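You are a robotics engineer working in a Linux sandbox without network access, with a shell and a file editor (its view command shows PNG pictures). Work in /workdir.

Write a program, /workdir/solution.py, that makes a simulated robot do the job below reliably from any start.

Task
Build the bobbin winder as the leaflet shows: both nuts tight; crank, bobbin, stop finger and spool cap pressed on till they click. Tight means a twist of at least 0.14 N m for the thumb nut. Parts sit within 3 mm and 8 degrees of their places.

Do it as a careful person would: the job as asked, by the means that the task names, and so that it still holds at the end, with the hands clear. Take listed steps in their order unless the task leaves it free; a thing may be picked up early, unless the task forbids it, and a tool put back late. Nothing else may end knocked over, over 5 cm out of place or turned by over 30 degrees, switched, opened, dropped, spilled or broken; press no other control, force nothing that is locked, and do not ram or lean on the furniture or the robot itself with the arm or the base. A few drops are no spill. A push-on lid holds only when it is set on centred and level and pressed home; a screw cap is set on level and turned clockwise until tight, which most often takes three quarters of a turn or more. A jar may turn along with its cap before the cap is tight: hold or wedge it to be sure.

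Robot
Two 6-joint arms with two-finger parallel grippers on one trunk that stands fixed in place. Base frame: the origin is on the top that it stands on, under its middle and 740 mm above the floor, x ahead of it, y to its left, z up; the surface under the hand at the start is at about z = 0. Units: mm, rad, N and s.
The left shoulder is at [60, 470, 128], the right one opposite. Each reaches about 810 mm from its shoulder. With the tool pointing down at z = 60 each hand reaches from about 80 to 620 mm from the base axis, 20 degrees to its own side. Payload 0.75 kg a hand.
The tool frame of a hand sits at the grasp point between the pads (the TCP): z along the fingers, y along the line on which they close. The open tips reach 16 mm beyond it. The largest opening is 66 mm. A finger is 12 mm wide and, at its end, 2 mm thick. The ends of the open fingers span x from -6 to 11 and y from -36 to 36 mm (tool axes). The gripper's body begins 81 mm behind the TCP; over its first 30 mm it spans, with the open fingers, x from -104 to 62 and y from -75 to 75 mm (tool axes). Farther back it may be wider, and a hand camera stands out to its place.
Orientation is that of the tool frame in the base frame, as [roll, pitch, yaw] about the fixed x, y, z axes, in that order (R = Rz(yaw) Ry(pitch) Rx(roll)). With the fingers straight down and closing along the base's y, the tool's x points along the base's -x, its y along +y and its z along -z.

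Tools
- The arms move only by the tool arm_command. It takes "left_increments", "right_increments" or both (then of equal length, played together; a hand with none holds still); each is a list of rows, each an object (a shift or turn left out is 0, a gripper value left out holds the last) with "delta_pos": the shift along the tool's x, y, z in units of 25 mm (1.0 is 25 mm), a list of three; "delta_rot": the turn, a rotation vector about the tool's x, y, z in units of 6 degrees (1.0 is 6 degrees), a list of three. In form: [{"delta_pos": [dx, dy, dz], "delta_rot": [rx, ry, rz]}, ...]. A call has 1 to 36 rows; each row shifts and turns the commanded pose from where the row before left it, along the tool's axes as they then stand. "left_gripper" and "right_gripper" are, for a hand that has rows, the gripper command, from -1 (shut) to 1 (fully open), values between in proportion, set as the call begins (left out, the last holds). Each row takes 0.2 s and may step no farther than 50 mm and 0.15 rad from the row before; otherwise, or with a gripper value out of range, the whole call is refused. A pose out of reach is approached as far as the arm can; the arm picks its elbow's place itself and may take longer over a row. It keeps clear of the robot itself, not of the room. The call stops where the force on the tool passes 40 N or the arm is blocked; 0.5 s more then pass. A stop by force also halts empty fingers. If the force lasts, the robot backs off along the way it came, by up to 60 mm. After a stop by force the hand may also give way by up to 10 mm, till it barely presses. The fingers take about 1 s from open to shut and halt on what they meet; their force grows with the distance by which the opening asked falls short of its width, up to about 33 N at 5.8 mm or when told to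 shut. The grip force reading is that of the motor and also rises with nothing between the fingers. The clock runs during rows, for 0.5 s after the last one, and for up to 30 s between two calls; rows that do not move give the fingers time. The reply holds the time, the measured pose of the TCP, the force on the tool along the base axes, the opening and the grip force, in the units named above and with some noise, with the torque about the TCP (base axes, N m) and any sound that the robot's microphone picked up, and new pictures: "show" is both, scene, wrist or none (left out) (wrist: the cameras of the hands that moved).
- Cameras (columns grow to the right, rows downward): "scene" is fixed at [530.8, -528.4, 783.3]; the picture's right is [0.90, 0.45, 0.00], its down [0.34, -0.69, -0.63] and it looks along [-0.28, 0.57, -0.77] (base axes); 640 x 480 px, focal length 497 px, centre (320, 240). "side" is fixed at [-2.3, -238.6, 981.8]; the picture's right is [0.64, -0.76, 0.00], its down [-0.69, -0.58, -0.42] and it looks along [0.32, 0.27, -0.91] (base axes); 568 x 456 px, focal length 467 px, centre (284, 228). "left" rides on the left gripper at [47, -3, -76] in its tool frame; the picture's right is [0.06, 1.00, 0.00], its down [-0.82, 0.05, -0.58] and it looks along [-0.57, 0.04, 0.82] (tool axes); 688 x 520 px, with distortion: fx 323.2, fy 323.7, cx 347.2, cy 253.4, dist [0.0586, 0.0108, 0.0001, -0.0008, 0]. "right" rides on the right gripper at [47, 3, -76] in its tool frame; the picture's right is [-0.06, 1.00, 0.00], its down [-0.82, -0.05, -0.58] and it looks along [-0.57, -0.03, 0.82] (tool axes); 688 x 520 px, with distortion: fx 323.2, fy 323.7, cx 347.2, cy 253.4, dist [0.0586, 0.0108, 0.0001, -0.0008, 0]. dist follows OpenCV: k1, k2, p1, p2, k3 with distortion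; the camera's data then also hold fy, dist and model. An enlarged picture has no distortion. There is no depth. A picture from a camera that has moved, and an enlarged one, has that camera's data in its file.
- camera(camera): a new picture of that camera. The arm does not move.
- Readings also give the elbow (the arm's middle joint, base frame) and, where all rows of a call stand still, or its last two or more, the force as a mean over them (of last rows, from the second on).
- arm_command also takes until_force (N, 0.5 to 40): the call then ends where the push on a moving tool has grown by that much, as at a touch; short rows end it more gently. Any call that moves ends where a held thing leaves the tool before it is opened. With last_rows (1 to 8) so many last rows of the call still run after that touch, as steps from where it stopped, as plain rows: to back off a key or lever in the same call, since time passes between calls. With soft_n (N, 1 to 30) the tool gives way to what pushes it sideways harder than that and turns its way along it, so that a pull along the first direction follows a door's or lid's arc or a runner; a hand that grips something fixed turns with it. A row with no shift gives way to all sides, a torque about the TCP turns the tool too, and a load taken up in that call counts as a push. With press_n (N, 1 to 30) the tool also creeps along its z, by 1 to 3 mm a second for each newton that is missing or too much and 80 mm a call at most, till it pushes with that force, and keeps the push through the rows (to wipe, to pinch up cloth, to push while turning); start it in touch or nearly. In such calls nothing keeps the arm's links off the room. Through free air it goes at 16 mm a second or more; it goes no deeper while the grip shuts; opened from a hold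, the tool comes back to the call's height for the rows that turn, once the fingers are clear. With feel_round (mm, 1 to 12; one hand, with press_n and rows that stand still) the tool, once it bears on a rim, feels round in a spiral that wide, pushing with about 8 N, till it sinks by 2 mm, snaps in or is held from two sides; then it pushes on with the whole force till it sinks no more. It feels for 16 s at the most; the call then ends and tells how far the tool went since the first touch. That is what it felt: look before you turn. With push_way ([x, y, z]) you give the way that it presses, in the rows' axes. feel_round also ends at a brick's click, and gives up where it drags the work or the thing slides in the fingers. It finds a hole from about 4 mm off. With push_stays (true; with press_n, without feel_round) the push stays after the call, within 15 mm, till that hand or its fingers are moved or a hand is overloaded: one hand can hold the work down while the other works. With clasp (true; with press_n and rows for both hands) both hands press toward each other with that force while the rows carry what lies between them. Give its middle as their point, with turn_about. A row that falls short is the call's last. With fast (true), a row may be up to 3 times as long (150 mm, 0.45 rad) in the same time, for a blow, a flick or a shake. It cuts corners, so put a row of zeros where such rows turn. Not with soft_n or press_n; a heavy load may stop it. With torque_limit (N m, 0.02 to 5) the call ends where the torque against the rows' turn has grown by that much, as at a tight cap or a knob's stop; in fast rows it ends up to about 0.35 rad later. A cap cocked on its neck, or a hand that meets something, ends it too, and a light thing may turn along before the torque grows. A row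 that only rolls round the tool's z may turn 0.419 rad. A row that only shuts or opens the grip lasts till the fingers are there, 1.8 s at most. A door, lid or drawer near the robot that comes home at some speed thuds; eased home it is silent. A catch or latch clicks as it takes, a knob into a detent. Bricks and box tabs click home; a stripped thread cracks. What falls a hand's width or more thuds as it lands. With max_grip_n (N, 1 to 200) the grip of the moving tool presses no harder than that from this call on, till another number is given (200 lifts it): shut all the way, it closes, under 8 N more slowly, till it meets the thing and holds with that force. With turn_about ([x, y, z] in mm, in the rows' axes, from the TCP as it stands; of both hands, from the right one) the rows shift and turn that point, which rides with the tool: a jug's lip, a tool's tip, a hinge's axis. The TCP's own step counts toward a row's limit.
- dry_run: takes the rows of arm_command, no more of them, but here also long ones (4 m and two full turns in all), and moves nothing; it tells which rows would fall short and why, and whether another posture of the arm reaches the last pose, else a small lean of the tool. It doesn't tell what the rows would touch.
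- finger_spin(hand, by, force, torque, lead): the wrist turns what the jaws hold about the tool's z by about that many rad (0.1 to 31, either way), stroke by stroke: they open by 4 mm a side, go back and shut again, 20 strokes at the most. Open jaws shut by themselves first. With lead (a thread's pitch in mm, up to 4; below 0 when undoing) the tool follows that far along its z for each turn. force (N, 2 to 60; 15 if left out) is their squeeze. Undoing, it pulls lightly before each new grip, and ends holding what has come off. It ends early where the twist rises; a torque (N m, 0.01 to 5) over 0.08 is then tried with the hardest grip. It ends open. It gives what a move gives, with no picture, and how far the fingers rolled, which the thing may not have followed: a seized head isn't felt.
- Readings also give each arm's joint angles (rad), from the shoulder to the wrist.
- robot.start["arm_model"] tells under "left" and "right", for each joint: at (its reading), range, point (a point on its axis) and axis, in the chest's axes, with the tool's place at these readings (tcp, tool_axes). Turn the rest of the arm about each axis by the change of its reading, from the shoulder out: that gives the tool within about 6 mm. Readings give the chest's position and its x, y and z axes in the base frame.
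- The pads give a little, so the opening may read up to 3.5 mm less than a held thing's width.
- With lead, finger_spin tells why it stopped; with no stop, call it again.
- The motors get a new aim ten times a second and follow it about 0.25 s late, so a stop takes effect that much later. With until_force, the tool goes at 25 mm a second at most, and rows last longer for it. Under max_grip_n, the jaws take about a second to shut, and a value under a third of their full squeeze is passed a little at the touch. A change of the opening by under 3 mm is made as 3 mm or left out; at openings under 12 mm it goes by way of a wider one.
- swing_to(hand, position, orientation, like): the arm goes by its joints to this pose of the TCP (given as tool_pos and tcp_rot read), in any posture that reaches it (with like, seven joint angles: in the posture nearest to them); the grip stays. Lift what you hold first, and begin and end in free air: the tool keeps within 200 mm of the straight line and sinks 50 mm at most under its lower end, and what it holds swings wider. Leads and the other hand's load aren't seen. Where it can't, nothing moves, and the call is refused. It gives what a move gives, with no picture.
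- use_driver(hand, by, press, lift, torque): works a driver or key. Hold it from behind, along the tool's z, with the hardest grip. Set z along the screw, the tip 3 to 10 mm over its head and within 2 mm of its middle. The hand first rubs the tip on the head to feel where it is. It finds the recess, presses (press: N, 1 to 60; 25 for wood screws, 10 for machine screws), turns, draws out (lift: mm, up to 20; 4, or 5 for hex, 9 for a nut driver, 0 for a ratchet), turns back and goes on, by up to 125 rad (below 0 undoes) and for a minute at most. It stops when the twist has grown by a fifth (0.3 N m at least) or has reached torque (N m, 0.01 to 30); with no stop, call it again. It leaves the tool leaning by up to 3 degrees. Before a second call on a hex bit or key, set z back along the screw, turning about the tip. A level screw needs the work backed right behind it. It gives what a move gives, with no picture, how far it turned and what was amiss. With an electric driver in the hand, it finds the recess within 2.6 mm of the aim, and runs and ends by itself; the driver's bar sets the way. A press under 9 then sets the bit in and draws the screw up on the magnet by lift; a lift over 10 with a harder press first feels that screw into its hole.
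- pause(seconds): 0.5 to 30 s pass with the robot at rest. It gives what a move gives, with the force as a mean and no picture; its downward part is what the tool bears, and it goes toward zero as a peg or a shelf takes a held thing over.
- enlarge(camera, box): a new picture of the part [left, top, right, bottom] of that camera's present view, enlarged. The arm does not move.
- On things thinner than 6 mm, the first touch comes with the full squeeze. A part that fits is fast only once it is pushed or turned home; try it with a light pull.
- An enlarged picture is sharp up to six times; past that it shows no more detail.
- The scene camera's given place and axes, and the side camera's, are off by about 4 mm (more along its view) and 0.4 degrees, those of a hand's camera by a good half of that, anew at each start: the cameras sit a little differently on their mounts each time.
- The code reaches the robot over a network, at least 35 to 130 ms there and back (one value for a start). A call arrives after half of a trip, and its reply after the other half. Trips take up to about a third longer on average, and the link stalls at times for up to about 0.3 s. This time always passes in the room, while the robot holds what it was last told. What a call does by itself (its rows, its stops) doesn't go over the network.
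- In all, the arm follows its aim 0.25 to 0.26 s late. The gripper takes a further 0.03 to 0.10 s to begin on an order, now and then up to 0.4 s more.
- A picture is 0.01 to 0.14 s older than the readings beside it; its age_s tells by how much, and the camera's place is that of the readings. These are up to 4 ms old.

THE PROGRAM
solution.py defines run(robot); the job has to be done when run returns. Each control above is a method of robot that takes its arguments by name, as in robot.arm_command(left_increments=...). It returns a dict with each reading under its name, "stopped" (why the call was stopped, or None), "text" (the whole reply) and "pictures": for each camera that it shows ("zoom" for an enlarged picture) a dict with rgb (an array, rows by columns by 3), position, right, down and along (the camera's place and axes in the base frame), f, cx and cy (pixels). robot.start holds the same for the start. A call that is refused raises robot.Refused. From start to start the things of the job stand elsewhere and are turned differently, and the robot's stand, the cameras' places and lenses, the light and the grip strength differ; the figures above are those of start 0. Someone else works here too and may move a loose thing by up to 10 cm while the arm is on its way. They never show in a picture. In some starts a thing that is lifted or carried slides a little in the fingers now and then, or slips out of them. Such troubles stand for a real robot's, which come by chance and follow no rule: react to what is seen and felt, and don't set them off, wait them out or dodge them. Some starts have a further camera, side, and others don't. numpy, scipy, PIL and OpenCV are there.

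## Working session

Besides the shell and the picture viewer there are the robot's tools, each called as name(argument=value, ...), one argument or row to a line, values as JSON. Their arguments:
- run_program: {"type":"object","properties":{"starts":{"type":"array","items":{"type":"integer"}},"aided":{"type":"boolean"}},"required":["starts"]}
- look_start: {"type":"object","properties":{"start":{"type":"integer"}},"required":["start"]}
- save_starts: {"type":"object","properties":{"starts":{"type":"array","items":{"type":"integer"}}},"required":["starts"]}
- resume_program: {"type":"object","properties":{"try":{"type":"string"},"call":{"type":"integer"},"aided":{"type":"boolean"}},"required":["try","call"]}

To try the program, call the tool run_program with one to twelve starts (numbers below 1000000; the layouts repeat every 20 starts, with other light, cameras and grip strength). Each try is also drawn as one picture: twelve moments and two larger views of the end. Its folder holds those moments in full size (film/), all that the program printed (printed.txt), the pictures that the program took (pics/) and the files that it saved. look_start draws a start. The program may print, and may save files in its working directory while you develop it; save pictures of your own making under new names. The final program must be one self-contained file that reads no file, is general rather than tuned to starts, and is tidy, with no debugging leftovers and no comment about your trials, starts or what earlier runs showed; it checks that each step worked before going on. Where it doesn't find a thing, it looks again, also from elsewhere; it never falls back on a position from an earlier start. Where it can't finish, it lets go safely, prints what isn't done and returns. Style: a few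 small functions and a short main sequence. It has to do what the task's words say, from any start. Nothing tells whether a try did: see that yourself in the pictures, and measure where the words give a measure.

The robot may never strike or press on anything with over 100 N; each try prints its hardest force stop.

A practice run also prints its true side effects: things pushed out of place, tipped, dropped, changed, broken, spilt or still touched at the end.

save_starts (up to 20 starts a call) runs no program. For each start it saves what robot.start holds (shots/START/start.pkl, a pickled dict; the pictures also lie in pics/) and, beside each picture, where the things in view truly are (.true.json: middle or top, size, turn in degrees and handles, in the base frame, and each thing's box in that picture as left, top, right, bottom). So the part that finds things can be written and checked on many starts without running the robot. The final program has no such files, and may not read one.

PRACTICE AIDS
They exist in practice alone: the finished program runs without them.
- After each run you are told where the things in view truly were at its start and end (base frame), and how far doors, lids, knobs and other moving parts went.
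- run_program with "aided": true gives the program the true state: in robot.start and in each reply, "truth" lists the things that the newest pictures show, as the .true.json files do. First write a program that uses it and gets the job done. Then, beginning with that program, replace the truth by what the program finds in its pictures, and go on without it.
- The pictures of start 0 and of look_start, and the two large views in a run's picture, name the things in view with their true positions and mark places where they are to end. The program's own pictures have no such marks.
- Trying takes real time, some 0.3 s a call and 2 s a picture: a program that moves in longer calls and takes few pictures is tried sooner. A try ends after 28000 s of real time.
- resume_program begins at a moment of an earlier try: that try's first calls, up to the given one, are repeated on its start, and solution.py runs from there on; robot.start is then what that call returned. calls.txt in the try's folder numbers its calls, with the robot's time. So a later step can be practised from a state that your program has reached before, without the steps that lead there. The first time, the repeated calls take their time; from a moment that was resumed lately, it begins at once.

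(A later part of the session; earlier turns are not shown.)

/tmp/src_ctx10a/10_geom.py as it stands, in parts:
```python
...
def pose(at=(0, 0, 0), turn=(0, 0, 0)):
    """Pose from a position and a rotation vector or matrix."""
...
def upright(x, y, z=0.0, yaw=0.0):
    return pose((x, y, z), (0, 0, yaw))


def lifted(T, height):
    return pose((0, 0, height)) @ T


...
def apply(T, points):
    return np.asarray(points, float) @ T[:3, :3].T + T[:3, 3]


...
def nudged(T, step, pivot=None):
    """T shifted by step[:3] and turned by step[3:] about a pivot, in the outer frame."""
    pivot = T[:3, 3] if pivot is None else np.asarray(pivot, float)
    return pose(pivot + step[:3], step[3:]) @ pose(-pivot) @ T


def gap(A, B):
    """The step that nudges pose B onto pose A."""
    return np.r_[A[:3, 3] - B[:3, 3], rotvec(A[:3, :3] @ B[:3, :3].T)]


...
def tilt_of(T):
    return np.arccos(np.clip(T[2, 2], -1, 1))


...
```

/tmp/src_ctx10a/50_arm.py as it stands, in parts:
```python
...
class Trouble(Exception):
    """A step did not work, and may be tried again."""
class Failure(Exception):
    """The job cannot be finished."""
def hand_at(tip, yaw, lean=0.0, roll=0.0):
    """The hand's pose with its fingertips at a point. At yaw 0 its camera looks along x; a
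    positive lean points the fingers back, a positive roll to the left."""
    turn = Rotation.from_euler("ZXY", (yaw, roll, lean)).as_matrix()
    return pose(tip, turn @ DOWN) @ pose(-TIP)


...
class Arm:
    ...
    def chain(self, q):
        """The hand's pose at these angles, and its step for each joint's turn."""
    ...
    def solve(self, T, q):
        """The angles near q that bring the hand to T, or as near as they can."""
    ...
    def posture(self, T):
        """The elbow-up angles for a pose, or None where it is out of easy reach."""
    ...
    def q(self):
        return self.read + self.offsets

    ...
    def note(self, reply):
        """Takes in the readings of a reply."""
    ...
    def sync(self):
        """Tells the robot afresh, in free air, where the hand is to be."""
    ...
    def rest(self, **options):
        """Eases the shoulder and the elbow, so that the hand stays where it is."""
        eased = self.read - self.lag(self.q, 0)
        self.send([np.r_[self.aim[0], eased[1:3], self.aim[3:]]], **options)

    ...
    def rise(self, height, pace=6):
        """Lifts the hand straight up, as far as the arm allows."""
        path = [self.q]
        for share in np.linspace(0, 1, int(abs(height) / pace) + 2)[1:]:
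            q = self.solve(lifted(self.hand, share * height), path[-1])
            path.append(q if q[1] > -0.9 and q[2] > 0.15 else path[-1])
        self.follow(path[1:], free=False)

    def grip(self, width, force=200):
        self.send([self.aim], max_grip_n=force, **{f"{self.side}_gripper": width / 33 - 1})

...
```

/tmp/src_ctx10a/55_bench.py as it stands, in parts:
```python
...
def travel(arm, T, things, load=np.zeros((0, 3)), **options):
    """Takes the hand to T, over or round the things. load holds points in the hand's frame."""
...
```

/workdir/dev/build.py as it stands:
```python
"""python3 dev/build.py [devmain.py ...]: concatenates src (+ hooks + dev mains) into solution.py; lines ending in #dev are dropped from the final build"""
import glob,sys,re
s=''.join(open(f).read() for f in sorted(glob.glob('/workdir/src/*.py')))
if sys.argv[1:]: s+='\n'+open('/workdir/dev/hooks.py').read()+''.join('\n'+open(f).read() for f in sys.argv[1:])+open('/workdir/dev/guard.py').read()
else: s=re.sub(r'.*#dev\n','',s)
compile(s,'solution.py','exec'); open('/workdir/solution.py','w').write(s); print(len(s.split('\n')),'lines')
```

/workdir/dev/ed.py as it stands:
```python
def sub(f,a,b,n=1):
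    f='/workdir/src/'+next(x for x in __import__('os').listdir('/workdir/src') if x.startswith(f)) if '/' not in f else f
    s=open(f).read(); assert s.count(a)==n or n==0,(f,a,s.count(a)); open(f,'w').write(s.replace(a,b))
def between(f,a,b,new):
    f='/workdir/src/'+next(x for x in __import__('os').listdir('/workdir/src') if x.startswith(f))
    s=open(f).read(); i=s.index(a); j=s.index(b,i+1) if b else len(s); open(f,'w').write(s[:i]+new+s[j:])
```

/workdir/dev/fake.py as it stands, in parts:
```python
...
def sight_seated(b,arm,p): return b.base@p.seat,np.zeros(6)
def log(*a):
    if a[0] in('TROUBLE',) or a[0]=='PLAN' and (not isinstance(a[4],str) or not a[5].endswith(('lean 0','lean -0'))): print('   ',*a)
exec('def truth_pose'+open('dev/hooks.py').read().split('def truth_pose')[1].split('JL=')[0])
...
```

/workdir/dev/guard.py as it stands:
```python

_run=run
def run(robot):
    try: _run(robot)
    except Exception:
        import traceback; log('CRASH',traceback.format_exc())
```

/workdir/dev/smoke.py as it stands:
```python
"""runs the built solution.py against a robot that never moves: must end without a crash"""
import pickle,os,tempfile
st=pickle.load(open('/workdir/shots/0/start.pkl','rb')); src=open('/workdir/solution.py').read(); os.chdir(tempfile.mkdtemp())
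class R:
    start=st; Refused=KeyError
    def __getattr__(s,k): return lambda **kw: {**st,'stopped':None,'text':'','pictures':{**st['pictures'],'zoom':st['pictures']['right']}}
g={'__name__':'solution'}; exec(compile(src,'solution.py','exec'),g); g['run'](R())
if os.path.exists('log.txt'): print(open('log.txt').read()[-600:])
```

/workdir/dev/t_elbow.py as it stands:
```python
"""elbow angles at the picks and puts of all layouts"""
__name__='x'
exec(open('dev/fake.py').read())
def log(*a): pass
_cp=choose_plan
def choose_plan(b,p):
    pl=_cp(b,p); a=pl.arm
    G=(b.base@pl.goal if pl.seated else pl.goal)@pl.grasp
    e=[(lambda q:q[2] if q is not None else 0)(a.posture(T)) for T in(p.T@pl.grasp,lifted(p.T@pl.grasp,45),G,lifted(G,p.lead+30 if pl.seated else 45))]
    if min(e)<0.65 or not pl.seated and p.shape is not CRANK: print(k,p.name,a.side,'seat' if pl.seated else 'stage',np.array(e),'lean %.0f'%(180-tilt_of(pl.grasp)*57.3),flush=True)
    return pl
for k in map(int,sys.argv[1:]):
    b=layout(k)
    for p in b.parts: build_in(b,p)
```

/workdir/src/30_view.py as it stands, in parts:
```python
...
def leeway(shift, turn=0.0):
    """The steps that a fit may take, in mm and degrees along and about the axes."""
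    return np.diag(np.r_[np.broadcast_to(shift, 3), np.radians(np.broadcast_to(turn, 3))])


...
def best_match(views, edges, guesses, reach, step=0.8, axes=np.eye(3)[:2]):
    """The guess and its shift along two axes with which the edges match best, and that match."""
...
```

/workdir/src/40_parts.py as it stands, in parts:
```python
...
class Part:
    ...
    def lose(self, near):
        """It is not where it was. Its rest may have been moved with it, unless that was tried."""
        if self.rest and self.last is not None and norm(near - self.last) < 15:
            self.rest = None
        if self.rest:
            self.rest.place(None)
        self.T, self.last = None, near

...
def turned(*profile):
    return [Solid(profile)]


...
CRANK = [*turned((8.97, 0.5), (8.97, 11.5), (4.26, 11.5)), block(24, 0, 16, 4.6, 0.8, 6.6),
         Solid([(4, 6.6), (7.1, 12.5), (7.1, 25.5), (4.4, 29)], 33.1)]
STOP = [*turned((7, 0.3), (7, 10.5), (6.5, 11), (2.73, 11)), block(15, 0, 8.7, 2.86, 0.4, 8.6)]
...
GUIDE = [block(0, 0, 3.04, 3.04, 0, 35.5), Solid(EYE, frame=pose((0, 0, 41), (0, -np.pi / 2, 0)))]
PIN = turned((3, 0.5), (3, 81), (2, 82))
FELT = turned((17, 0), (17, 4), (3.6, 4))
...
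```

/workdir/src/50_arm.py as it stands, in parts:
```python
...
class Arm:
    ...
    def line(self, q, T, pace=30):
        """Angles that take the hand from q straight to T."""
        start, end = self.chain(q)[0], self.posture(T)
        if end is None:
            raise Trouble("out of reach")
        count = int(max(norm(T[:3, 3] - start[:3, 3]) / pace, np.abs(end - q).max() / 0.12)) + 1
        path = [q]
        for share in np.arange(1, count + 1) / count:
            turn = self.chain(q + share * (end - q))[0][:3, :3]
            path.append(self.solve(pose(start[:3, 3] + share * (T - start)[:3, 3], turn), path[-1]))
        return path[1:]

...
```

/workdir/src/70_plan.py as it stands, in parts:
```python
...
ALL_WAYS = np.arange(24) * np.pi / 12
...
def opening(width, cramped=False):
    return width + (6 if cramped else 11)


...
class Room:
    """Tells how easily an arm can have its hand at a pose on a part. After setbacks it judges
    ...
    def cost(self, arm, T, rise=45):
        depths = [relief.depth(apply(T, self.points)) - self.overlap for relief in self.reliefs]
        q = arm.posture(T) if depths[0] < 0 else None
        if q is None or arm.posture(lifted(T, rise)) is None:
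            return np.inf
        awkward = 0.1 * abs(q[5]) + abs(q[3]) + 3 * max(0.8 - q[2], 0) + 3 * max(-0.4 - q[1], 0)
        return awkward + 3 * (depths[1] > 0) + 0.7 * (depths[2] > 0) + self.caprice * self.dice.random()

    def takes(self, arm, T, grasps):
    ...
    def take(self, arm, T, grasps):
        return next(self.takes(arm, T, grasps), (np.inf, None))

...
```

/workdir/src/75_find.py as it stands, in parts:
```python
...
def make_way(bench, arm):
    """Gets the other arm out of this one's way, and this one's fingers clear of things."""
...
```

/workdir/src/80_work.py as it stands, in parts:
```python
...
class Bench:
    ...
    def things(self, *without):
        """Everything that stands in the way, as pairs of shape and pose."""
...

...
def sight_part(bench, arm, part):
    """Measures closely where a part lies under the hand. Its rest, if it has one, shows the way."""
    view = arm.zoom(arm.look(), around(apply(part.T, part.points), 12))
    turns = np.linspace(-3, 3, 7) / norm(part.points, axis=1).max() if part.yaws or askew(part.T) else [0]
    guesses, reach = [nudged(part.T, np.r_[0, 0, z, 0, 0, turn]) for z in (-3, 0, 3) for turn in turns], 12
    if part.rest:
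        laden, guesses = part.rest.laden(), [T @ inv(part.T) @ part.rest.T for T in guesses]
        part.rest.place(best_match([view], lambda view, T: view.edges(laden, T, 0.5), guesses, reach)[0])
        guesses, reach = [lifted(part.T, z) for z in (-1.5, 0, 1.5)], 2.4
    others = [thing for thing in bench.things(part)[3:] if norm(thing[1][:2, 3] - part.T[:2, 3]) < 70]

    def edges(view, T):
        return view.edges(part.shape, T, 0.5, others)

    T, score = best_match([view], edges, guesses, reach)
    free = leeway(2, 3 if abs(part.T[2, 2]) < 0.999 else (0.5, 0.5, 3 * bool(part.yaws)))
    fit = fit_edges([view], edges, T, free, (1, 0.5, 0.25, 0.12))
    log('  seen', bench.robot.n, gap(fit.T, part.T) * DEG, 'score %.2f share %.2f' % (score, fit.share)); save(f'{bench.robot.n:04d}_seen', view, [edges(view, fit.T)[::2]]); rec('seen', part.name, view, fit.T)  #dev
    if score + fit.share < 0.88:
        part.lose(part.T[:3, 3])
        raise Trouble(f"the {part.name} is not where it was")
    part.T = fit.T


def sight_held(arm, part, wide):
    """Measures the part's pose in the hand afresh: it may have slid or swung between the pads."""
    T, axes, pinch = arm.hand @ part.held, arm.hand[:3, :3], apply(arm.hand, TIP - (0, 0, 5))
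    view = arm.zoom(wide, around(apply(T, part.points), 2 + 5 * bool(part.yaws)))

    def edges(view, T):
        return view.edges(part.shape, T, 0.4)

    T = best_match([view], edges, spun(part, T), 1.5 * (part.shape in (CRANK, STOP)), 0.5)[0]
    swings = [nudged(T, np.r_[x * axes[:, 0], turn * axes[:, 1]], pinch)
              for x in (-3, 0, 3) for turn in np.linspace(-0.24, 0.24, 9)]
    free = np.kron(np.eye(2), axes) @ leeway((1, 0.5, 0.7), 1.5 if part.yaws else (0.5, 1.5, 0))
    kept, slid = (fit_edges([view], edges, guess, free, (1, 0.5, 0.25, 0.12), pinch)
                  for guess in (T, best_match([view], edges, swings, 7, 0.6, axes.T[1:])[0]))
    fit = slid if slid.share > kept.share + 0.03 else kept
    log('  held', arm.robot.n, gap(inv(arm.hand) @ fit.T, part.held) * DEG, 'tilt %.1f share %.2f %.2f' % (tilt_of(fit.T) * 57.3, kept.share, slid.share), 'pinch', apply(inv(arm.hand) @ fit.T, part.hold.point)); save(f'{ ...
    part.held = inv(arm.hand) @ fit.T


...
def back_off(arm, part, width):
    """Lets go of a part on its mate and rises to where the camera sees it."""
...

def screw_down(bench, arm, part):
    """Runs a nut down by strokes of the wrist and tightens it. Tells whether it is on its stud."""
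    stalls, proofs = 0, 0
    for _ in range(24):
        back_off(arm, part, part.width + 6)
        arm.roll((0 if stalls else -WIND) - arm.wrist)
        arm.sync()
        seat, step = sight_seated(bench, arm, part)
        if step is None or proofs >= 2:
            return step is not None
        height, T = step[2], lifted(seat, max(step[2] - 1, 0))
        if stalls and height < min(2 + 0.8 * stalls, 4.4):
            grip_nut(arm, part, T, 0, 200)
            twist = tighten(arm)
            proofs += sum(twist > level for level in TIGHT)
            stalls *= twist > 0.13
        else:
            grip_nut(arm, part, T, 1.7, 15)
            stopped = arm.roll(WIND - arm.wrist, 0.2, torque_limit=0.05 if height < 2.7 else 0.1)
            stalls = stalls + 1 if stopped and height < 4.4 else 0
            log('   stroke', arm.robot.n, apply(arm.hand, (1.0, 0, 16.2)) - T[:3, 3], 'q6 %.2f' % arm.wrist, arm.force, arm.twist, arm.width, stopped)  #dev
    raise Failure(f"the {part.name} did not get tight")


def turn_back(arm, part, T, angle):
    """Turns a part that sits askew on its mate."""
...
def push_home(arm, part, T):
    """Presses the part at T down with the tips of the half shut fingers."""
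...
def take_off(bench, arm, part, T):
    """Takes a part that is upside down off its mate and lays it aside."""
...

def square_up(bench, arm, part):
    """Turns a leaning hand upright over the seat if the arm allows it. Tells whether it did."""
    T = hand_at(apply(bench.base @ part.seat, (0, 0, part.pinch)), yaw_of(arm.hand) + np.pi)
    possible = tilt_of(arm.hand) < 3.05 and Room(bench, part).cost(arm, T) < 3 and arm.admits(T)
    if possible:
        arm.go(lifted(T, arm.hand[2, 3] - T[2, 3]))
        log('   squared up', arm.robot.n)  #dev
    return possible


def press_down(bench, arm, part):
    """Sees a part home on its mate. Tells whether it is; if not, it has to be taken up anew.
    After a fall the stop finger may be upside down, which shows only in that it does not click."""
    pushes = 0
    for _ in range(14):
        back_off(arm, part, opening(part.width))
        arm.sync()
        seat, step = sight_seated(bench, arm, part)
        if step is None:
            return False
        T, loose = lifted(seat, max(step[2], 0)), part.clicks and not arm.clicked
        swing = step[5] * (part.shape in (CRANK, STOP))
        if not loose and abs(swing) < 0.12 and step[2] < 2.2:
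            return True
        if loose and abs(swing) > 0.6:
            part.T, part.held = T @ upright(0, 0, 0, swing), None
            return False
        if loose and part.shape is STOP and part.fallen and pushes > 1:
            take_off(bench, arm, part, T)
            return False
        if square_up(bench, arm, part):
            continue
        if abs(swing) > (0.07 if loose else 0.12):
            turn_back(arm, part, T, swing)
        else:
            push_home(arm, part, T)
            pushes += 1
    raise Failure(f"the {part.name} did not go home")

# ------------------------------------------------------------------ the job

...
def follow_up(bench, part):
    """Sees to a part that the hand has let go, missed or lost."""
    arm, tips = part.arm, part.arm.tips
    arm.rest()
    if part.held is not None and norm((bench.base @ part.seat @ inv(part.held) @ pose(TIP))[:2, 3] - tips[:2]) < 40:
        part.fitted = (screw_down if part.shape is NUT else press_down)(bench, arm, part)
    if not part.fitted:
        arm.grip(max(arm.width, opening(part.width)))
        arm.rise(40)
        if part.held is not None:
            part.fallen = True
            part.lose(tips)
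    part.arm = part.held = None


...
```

View /tmp/m.png

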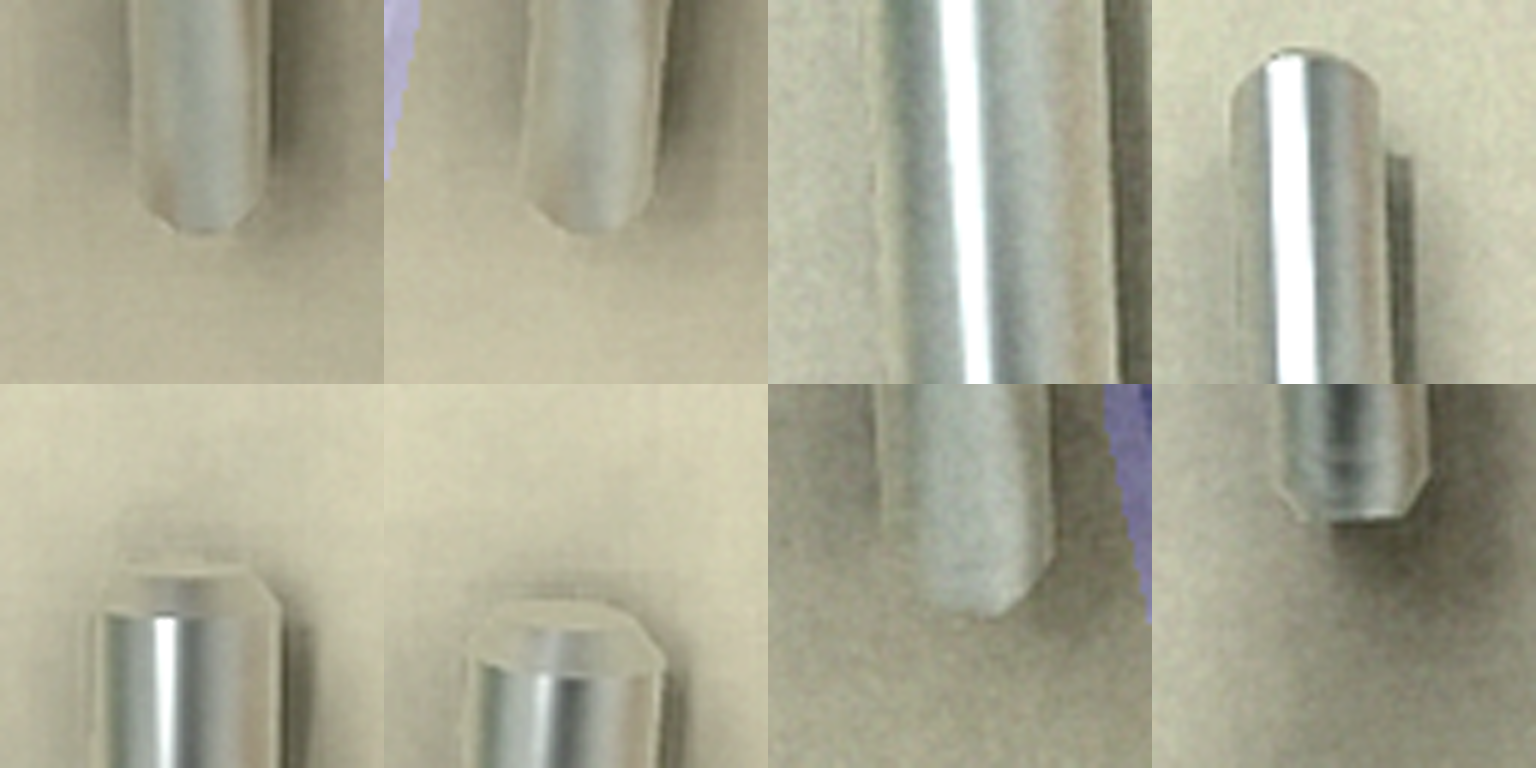

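```bash
cd /workdir; export OMP_NUM_THREADS=1; cp -r src /tmp/src_ctx11a; python3 - <<'E'
exec(open('dev/ed.py').read())
sub('40',"PIN = turned((3, 0.5), (3, 81), (2, 82))","PIN = turned((2, 0), (3, 1), (3, 81), (2, 82))")
sub('50',"""        start, end = self.chain(q)[0], self.posture(T)
        if end is None:
            raise Trouble("out of reach")
""","""        start, end = self.chain(q)[0], self.posture(T)
        if end is None:
            end = self.solve(T, q)
            if norm(gap(T, self.chain(end)[0])) > 2 or np.abs(end - q).max() > 0.6:
                raise Trouble("out of reach")
""")
sub('70',"""        if q is None or arm.posture(lifted(T, rise)) is None:
            return np.inf
        awkward = 0.1 * abs(q[5]) + abs(q[3]) + 3 * max(0.8 - q[2], 0) + 3 * max(-0.4 - q[1], 0)
        return awkward + 3 * (depths[1] > 0) + 0.7 * (depths[2] > 0) + self.caprice * self.dice.random()
""","""        above = None if q is None else arm.posture(lifted(T, rise))
        if above is None:
            return np.inf
        strain = np.maximum([0.8 - q[2], 0.5 - above[2], -0.4 - q[1]], 0) @ (3, 15, 3)
        crowding = 3 * (depths[1] > 0) + 0.7 * (depths[2] > 0)
        return 0.1 * abs(q[5]) + abs(q[3]) + strain + crowding + self.caprice * self.dice.random()
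""")
sub('80',"""    free = leeway(2, 3 if abs(part.T[2, 2]) < 0.999 else (0.5, 0.5, 3 * bool(part.yaws)))
""","""    tilt = 3 if abs(part.T[2, 2]) < 0.999 and part.stands_alone else 0.5
    free = leeway(2, (tilt, tilt, 3 * (len(turns) > 1 or tilt > 1)))
""")
sub('80',"""    swings = [nudged(T, np.r_[x * axes[:, 0], turn * axes[:, 1]], pinch)
              for x in (-3, 0, 3) for turn in np.linspace(-0.24, 0.24, 9)]
""","""    swings = [nudged(T, np.r_[0, 0, 0, turn * axes[:, 1]], pinch) for turn in np.linspace(-0.64, 0.64, 17)]
""")
sub('80',"best_match([view], edges, swings, 7, 0.6, axes.T[1:])","best_match([view], edges, swings, 7, 0.6, axes.T[::2])")
sub('80',"slid if slid.share > kept.share + 0.03 else kept","slid if slid.share > kept.share + 0.04 and slid.count > 0.95 * kept.count else kept")
between('80',"def square_up(","def press_down(",'''def change_stance(bench, part):
    """Brings either hand upright over a part on its mate, if it can work there much more easily
    than the hand as it stands. Tells whether it did."""
    room, seat = Room(bench, part), bench.base @ part.seat
    now = pose(apply(seat, (0, 0, part.pinch)) - part.arm.tips) @ part.arm.hand
    stances = [hand_at((0, 0, part.pinch), yaw) for yaw in part.yaws or ALL_WAYS[::2]]
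    cost, stance, arm = min(((*room.take(arm, seat, stances), arm) for arm in bench.arms), key=lambda way: way[0])
    log('   stance %.1f' % (room.cost(part.arm, now) + 8 * (np.pi - tilt_of(now))), 'best %.1f' % cost, arm.side)  #dev
    if cost + 1 >= min(room.cost(part.arm, now) + 8 * (np.pi - tilt_of(now)), 8):
        return False
    arm.clicked, part.T, part.free = part.arm.clicked, lifted(seat, part.lead), True
    make_way(bench, arm)
    part.arm = arm
    arm.grip(opening(part.width))
    travel(arm, lifted(seat @ stance, part.top + 22 - seat[2, 3] - part.pinch), bench.things())
    log('   changed stance', arm.robot.n)  #dev
    return True


''')
between('80',"def press_down(","# ------------------------------------------------------------------ the job",'''def press_down(bench, part):
    """Sees a part home on its mate. Tells whether it is; if not, it has to be taken up anew.
    After a fall the stop finger may be upside down, which shows only in that it does not click."""
    pushes = 0
    for turn in range(14):
        arm = part.arm
        back_off(arm, part, opening(part.width))
        arm.sync()
        seat, step = sight_seated(bench, arm, part)
        if step is None:
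            return False
        T, loose = lifted(seat, max(step[2], 0)), part.clicks and not arm.clicked
        swing = step[5] * (part.shape in (CRANK, STOP))
        if not loose and abs(swing) < 0.12 and step[2] < 2.2:
            return True
        if loose and abs(swing) > 0.6:
            part.T, part.held = T @ upright(0, 0, 0, swing), None
            return False
        if loose and part.shape is STOP and part.fallen and pushes > 1:
            take_off(bench, arm, part, T)
            return False
        if turn % 7 == 0 and change_stance(bench, part):
            continue
        if abs(swing) > (0.07 if loose else 0.12):
            turn_back(arm, part, T, swing)
        else:
            push_home(arm, part, T)
            pushes += 1
    raise Failure(f"the {part.name} did not go home")

''')
sub('80',"def screw_down(bench, arm, part):","def screw_down(bench, part):")
sub('80',"    stalls, proofs = 0, 0\n","    arm, stalls, proofs = part.arm, 0, 0\n")
sub('80',"""    arm, tips = part.arm, part.arm.tips
    arm.rest()
""","""    tips = part.arm.tips
    part.arm.rest()
""")
sub('80',"else press_down)(bench, arm, part)","else press_down)(bench, part)")
sub('80',"""        arm.grip(max(arm.width, opening(part.width)))
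        arm.rise(40)
        if part.held""","""        part.arm.grip(max(part.arm.width, opening(part.width)))
        part.arm.rise(40)
        if part.held""")
E
python3 dev/build.py dev/m_none.py; python3 -W ignore dev/smoke.py 2>&1 | tail -3
sed -i "s/    if a\[0\] in('TROUBLE',)/    if a[0] in('TROUBLE',) or 'changed' in a[0]/" dev/fake.py
python3 - <<'E'
s=open('/workdir/dev/t_elbow.py').read()
s=s.replace("def log(*a): pass","""last=[0]
def log(*a):
    if 'stance' in a[0] and 'changed' not in a[0]: last[0]=a
    if 'changed' in a[0] or a[0]=='TROUBLE': print(k,p.name,*a,*last[0])""")
open('/workdir/dev/t_elbow.py','w').write(s)
E
(python3 -W ignore dev/t_elbow.py 0 1 2 3 4 5 6 7 8 9 > /tmp/e0 2>&1 & python3 -W ignore dev/t_elbow.py 10 11 12 13 14 15 16 17 18 19 > /tmp/e1 2>&1; wait); cat /tmp/e0 /tmp/e1
```

```text
2066 lines
FAILED 24 the base was not found
END 0.0

0 spool cap    changed stance 462    stance 1.2 best 0.0 left
1 thumb nut right stage [1.31 1.25 1.03 0.95] lean -0
1 bobbin    changed stance 274    stance 2.5 best 0.0 left
1 stop finger right seat [2.01 1.96 0.67 0.5 ] lean -0
1 stop finger    changed stance 366    stance 2.1 best 0.1 left
1 spool cap right stage [2.05 1.99 1.05 0.98] lean -0
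2 spindle left stage [2.03 1.97 1.1  1.03] lean -0
2 bobbin    changed stance 272    stance 1.2 best 0.0 right
3 idler hub left seat [1.01 0.93 0.74 0.54] lean -0
3 spool cap right seat [1.67 1.61 0.79 0.6 ] lean -0
4 thumb nut right stage [2.74 2.64 2.32 2.26] lean 5
4 spool cap    changed stance 502    stance 2.8 best 0.0 left
5 idler hub left seat [2.39 2.32 0.7  0.49] lean -0
5 rubber tyre left seat [1.15 1.08 0.71 0.57] lean -0
5 bridge plate right seat [0.76 0.64 1.68 1.59] lean -0
7 thumb nut right stage [1.85 1.8  1.02 0.95] lean -0
7 stop finger right seat [2.72 2.63 0.72 0.57] lean 9
7 stop finger    changed stance 357    stance 1.7 best 0.1 left
7 spool cap left seat [0.62 0.47 1.34 1.25] lean 17
7 spool cap    changed stance 482    stance 2.4 best 0.0 left
8 thumb nut right stage [2.77 2.67 2.27 2.21] lean 5
10 thumb nut right stage [2.05 1.99 1.03 0.96] lean -0
10 stop finger right seat [2.04 1.98 0.65 0.46] lean -0
10 stop finger    changed stance 357    stance 3.0 best 0.1 left
10 spool cap left seat [0.64 0.5  1.93 1.84] lean 17
10 spool cap    changed stance 482    stance 2.4 best 0.0 left
11 thumb nut right seat [2.28 2.22 0.7  0.53] lean -0
11 spool cap left seat [0.74 0.63 2.02 1.94] lean 17
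11 spool cap    changed stance 456    stance 2.4 best 0.0 left
12 idler hub left seat [0.86 0.76 0.73 0.54] lean -0
12 rubber tyre left seat [1.81 1.75 0.68 0.53] lean -0
12 spool cap right seat [2.5  2.43 0.82 0.64] lean -0
13 idler hub right seat [0.7  0.56 1.49 1.4 ] lean -0
13 spool cap    changed stance 462    stance 1.2 best 0.0 left
14 stop finger right stage [1.52 1.46 0.83 0.73] lean 5
14 stop finger    changed stance 357    stance 1.5 best 0.1 left
14 spool cap    changed stance 486    stance 2.4 best 0.0 left
15 spool cap    changed stance 485    stance 1.2 best 0.0 left
16 thumb nut right stage [2.24 2.18 1.12 1.05] lean -0
16 crank    changed stance 349    stance 1.3 best 0.0 right
16 stop finger left seat [0.64 0.49 1.7  1.63] lean 9
16 stop finger    changed stance 387    stance 1.4 best 0.1 left
16 spool cap right stage [1.39 1.33 1.11 1.04] lean -0
17 thumb nut right stage [1.72 1.67 1.1  1.03] lean -0
17 crank right stage [0.62 0.44 1.35 1.29] lean 90
17 crank    changed stance 345    stance 1.3 best 0.0 right
17 stop finger    changed stance 383    stance 2.7 best 0.1 left
17 spool cap right stage [1.3  1.24 1.09 1.02] lean -0
18 spool cap    changed stance 481    stance 1.2 best 0.0 left
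19 bridge plate left seat [0.7  0.56 1.29 1.19] lean -0
19 thumb nut right stage [0.88 0.79 1.78 1.73] lean 17
19 thumb nut left seat [0.64 0.49 1.62 1.55] lean -0
19 stop finger right seat [1.91 1.86 0.67 0.5 ] lean -0
19 stop finger    changed stance 358    stance 2.0 best 0.1 left
19 spool cap right stage [2.41 2.35 1.03 0.95] lean -0
```

```bash
cd /workdir; cat dev/m_none.py; echo ---; cat dev/m_slip.py; echo ---; cat dev/m_flip.py; echo /workdir/runs/051_start107/cp_8.pkl > dev/resume.txt
```

```text
---
# dev: lets parts fall early in the carry, to practise the recovery
_travel=travel; SLIP={}
def travel(arm,T,things,load=np.zeros((0,3)),**o):
    part=SLIP.get('part')
    if not len(load) or part is None: return _travel(arm,T,things,load,**o)
    SLIP['part']=None; keep=arm.follow; got=[]
    arm.follow=lambda path,**k: got.extend(path)
    _travel(arm,T,things,load); del arm.follow
    n=min(SLIP['rng'].integers(3,7),len(got)-2)
    if n>0: arm.follow(got[:n])
    arm.follow(got[max(n,0):n+3],**{arm.side+'_gripper':(arm.width+12)/33-1})
    log('DROPPED',part.name,bench_.robot.n,arm.tips,'in base frame',apply(inv(bench_.base),arm.tips)); raise Trouble('dropped')
NEEDS={8:0,2:1,7:3,5:4,6:4,12:11,13:11,14:13}
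def build(bench):
    global bench_; bench_=bench
    if bench.base is None:
        for arm in bench.arms: park(arm)
        bench.base, bench.leaflet = calibrate(bench.arms)
        survey(bench); checkpoint(bench,'found')
    SLIP['rng']=rng=np.random.default_rng(int(abs(bench.base[0,3])*1000)); failed=[]
    for k,part in enumerate(bench.parts):
        if part.fitted or k==6 or NEEDS.get(k) in failed:
            if not part.fitted: failed.append(k)
            continue
        SLIP['part']=part if rng.random()<.6 else None; dropped=SLIP['part'] is not None
        try: build_in(bench,part); dropped and log('RECOVERED',part.name)
        except Failure as e:
            log('FAILED',part.name,e); failed.append(k); print('lost',part.name,e)
            SLIP['part']=None
            for a in bench.arms: attempt(withdraw,bench,a)
            part.arm=part.held=None
            if part.T is None: part.T=pose((900,0,0)); part.rest=None
        checkpoint(bench,str(k))
---
# dev: turns parts upside down, to practise the recovery
def capsize(bench,part):
    for stage in range(3):
        if tilt_of(part.T)>3: break
        plan=None; room=None
        part.hold=holds(part)[1 if part.shape is STOP and not part.lying else 0]._replace(cramped=False)
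        if part.shape is STOP: part.hold=Hold((8.35,0,5.5),30.7,ACROSS)
        elif part.lying: part.hold=part.hold._replace(point=(0,0,1.6),width=2*max(r for r,z in part.shape[0].profile))
        room=Room(bench,part); t=tilt_of(part.T)
        for arm in bench.arms:
            cost,grasp=room.take(arm,part.T,[g@pose((0,0,-2*(not part.lying))) for g in grasps(part,(-t,t) if part.lying else RAISING)])
            if grasp is None: continue
            if part.lying: att=min((part.T@pose(turn=a*grasp[:3,1]) for a in(-.75,.75)),key=lambda T:T[2,2])
            else: att=min((part.T@pose(turn=a*grasp[:3,1]) for a in ACROSS),key=lambda T:(T@grasp)[2,2])
            plan=plan or standing_plan(bench,part,arm,grasp,room,6,att)
        if plan is None: break
        part.plan,part.arm,part.free=plan,plan.arm,False
        try: pick(bench,part,plan); set_down(bench,part,plan)
        except Trouble as e: log('HARNESS',e)
        at=part.T[:3,3] if part.T is not None else part.last; follow_up(bench,part)
        part.lose(at); find(bench,part)
    log('CAPSIZED',part.name,tilt_of(part.T)); part.setbacks=1; part.fallen=True
def right(bench,part):
    for _ in range(10):
        try:
            find(bench,part)
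            if tilt_of(part.T)<.2: break
            fetch(bench,part)
        except Trouble as e: log('TROUBLE',e); part.setbacks+=1
        if part.arm: follow_up(bench,part)
    part.lose(part.T[:3,3]); find(bench,part); log('RIGHTED',part.name,tilt_of(part.T))
def build(bench):
    for arm in bench.arms: park(arm)
    bench.base, bench.leaflet = calibrate(bench.arms)
    survey(bench); checkpoint(bench,'found')
    for k in (1,14,9):
        part=bench.parts[k]
        try:
            capsize(bench,part)
            if k==9: build_in(bench,part); log('RECOVERED')
            else: right(bench,part)
        except (Failure,Trouble) as e:
            log('FAILED',repr(e))
            for a in bench.arms: attempt(withdraw,bench,a)
            part.arm=part.held=None
            if part.T is None: part.T=pose((900,0,0))
```

resume_program(
  try="051_start107",
  call=828,
)

```text
start 107: the program ran to its end; ended at 1778 s after 299 calls; force stops 0; side effects: none; picture: runs/052_start107/film.png
truly, at the start (base frame, mm): drive wheel middle [273.0, -411.0, 24.0], turned -28.0 degrees; idler hub middle [461.0, 238.0, 7.0], turned 114.0 degrees; rubber tyre middle [205.0, 328.0, 5.0], turned -120.0 degrees; spindle middle [325.0, 247.0, 23.0], turned -100.0 degrees; bridge plate middle [383.0, 69.0, 16.0], turned -87.0 degrees; spool pin middle [393.0, 209.0, 49.0], turned -92.0 degrees; felt pad middle [397.0, 313.0, 20.0], turned -92.0 degrees; thread spool middle [463.0, 437.0, 26.0], turned -65.0 degrees; thread guide middle [395.0, 261.0, 32.0], turned -92.0 degrees; thumb nut middle [150.0, -71.0, 7.0], turned 68.0 degrees; thumb nut middle [382.0, -239.0, 7.0], turned 37.0 degrees; crank middle [216.0, -213.0, 8.0], turned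 -85.0 degrees; bobbin middle [259.0, 250.0, 6.0], turned -51.0 degrees; stop finger middle [98.0, -298.0, 6.0], turned 23.0 degrees; spool cap middle [402.0, -77.0, 6.0], turned -22.0 degrees; winder base middle [270.0, 30.0, 29.0], turned -90.0 degrees
truly, at the end (base frame, mm): drive wheel middle [250.0, -15.0, 42.0], turned 22.0 degrees; idler hub middle [250.0, 29.0, 25.0], turned 69.0 degrees; rubber tyre middle [251.0, 29.0, 26.0], turned -167.0 degrees; spindle middle [250.0, 54.0, 41.0], turned -126.0 degrees; bridge plate middle [251.0, 11.0, 38.0], turned -90.0 degrees; spool pin middle [283.0, 125.0, 57.0], turned -122.0 degrees; felt pad middle [282.0, 125.0, 32.0], turned -150.0 degrees; thread spool middle [282.0, 125.0, 60.0], turned -125.0 degrees; thread guide middle [297.0, 92.0, 40.0], turned -90.0 degrees; thumb nut middle [250.0, -60.0, 48.0], turned 29.0 degrees; thumb nut middle [250.0, 82.0, 48.0], turned 84.0 degrees; crank middle [250.0, -30.0, 73.0], turned -90.0 degrees; bobbin middle [250.0, 54.0, 56.0], turned -81.0 degrees; stop finger middle [278.0, 53.0, 56.0], turned -86.0 degrees; spool cap middle [283.0, 125.0, 93.0], turned 141.0 degrees; pin rest middle [396.0, 258.0, 13.0], turned -92.0 degrees
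The bobbin winder is built.
```

```bash
cd /workdir; export OMP_NUM_THREADS=1; grep -v "press z" runs/052_start107/log.txt | head -24 | cut -c1-170; cat > dev/m_pin.py <<'E'
_restore=restore
def restore(robot,path):
    b=_restore(robot,path); p=b.parts[11]; robot.n=996
    for a in b.arms: a.note(robot.start); a.aim=a.read
    p.rest=None; p.touched=p.fallen=True; p.lose(b.arms[1].tips); b.arms[1].rise(40); return b
E
echo /workdir/runs/051_start106/cp_10.pkl > dev/resume.txt; python3 dev/build.py dev/m_pin.py
```

```text
START 22:25:50
   dry 829 every row is in reach
   dry 830 every row is in reach
   dry 831 every row is in reach
   dry 832 every row is in reach
   dry 833 every row is in reach
   dry 834 every row is in reach
PLAN stop finger right 834 seated yaw 113 0 lean 9
  seen 839 [ 1.9   2.21  1.47  0.31 -0.07 -0.31] score 0.80 share 0.84
  grasp [-0.57 -0.59  0.57 -0.15  0.21 -0.17] width 12.8
  held 850 [ 1.11 -0.    0.18 -0.37  0.83 -0.58] tilt 2.1 share 0.87 0.87 pinch [ 3.47 -0.02 12.01]
  base 851 [-1.04 -0.46  0.09 -0.19  0.06  0.11] share 0.76
   engage False 857 [ 0.75  0.52 -0.29 -0.07  0.12 -0.35] F [-2.1 -2.6 14.8] w 12.8
  held 862 [ 0.03 -0.01 -0.    0.12  0.4  -0.25] tilt 0.6 share 0.86 0.86 pinch [ 3.45 -0.01 12.02]
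  base 863 [ 0.24 -0.1   0.11 -0.06  0.08  0.05] share 0.77
   engage True 871 [-0.52 -0.6  -5.35 -0.38  0.1   0.22] F [3.  9.  4.8] w 12.8
   down lead 8.0 872 [-0.69  0.3  -5.92 -0.11 -0.03  0.2 ] F [ 6.4 19.7  2. ] w 12.8
  base 879 [-0.5  -0.15 -0.08 -0.12 -0.17  0.03] share 0.73
  inspect 880 [-0.26  0.38  2.26  3.48 -2.86  3.08] score 0.80 share 0.83
   stance 1.7 best 0.1 left
   changed stance 885
  base 889 [ 0.99  0.55  0.04  0.13  0.11 -0.05] share 0.72
  inspect 890 [-1.02  0.1   3.25  2.06 -0.81  3.34] score 0.80 share 0.73
   call 900 arm_command | clock: 1441.7 / left joints allow a turn about the tool's z of: [4.014, -1.92] / heard: snap
2071 lines
```

resume_program(
  try="051_start106",
  call=996,
)

```text
start 106: the program ran to its end; ended at 2294 s after 462 calls; force stops 2, the hardest at 40 N; side effects: none; picture: runs/053_start106/film.png
truly, at the start (base frame, mm): drive wheel middle [200.0, -366.0, 24.0], turned 61.0 degrees; idler hub middle [251.0, 251.0, 7.0], turned -20.0 degrees; rubber tyre middle [206.0, 186.0, 5.0], turned 107.0 degrees; spindle middle [397.0, 26.0, 23.0], turned -168.0 degrees; bridge plate middle [291.0, -60.0, 16.0], turned -76.0 degrees; spool pin middle [304.0, 76.0, 49.0], turned -86.0 degrees; felt pad middle [296.0, 180.0, 20.0], turned -86.0 degrees; thread spool middle [85.0, 149.0, 26.0], turned -137.0 degrees; thread guide middle [300.0, 128.0, 32.0], turned -86.0 degrees; thumb nut middle [385.0, -180.0, 7.0], turned -36.0 degrees; thumb nut middle [259.0, -215.0, 7.0], turned 132.0 degrees; crank middle [348.0, -355.0, 8.0], turned -112.0 degrees; bobbin middle [304.0, 237.0, 6.0], turned 50.0 degrees; stop finger middle [254.0, -297.0, 6.0], turned -87.0 degrees; spool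 cap middle [373.0, 104.0, 6.0], turned -149.0 degrees; pin rest middle [300.0, 128.0, 13.0], turned -86.0 degrees
truly, at the end (base frame, mm): drive wheel middle [152.0, -77.0, 42.0], turned 106.0 degrees; idler hub middle [151.0, -33.0, 25.0], turned -59.0 degrees; rubber tyre middle [151.0, -34.0, 26.0], turned 83.0 degrees; spindle middle [151.0, -8.0, 41.0], turned -149.0 degrees; bridge plate middle [151.0, -50.0, 38.0], turned -89.0 degrees; spool pin middle [181.0, 63.0, 57.0], turned 29.0 degrees; felt pad middle [181.0, 64.0, 32.0], turned -119.0 degrees; thread spool middle [181.0, 64.0, 60.0], turned -123.0 degrees; thread guide middle [196.0, 31.0, 40.0], turned -88.0 degrees; thumb nut middle [150.0, 20.0, 48.0], turned -31.0 degrees; thumb nut middle [153.0, -122.0, 48.0], turned 132.0 degrees; crank middle [152.0, -92.0, 73.0], turned -90.0 degrees; bobbin middle [151.0, -8.0, 56.0], turned 22.0 degrees; stop finger middle [178.0, -8.0, 56.0], turned -86.0 degrees; spool cap middle [181.0, 64.0, 92.0], turned 178.0 degrees; thread cone middle [550.0, 475.0, 57.0], turned -20.0 degrees
Stopped: the spool cap did not go home
Not fitted: spool cap
```

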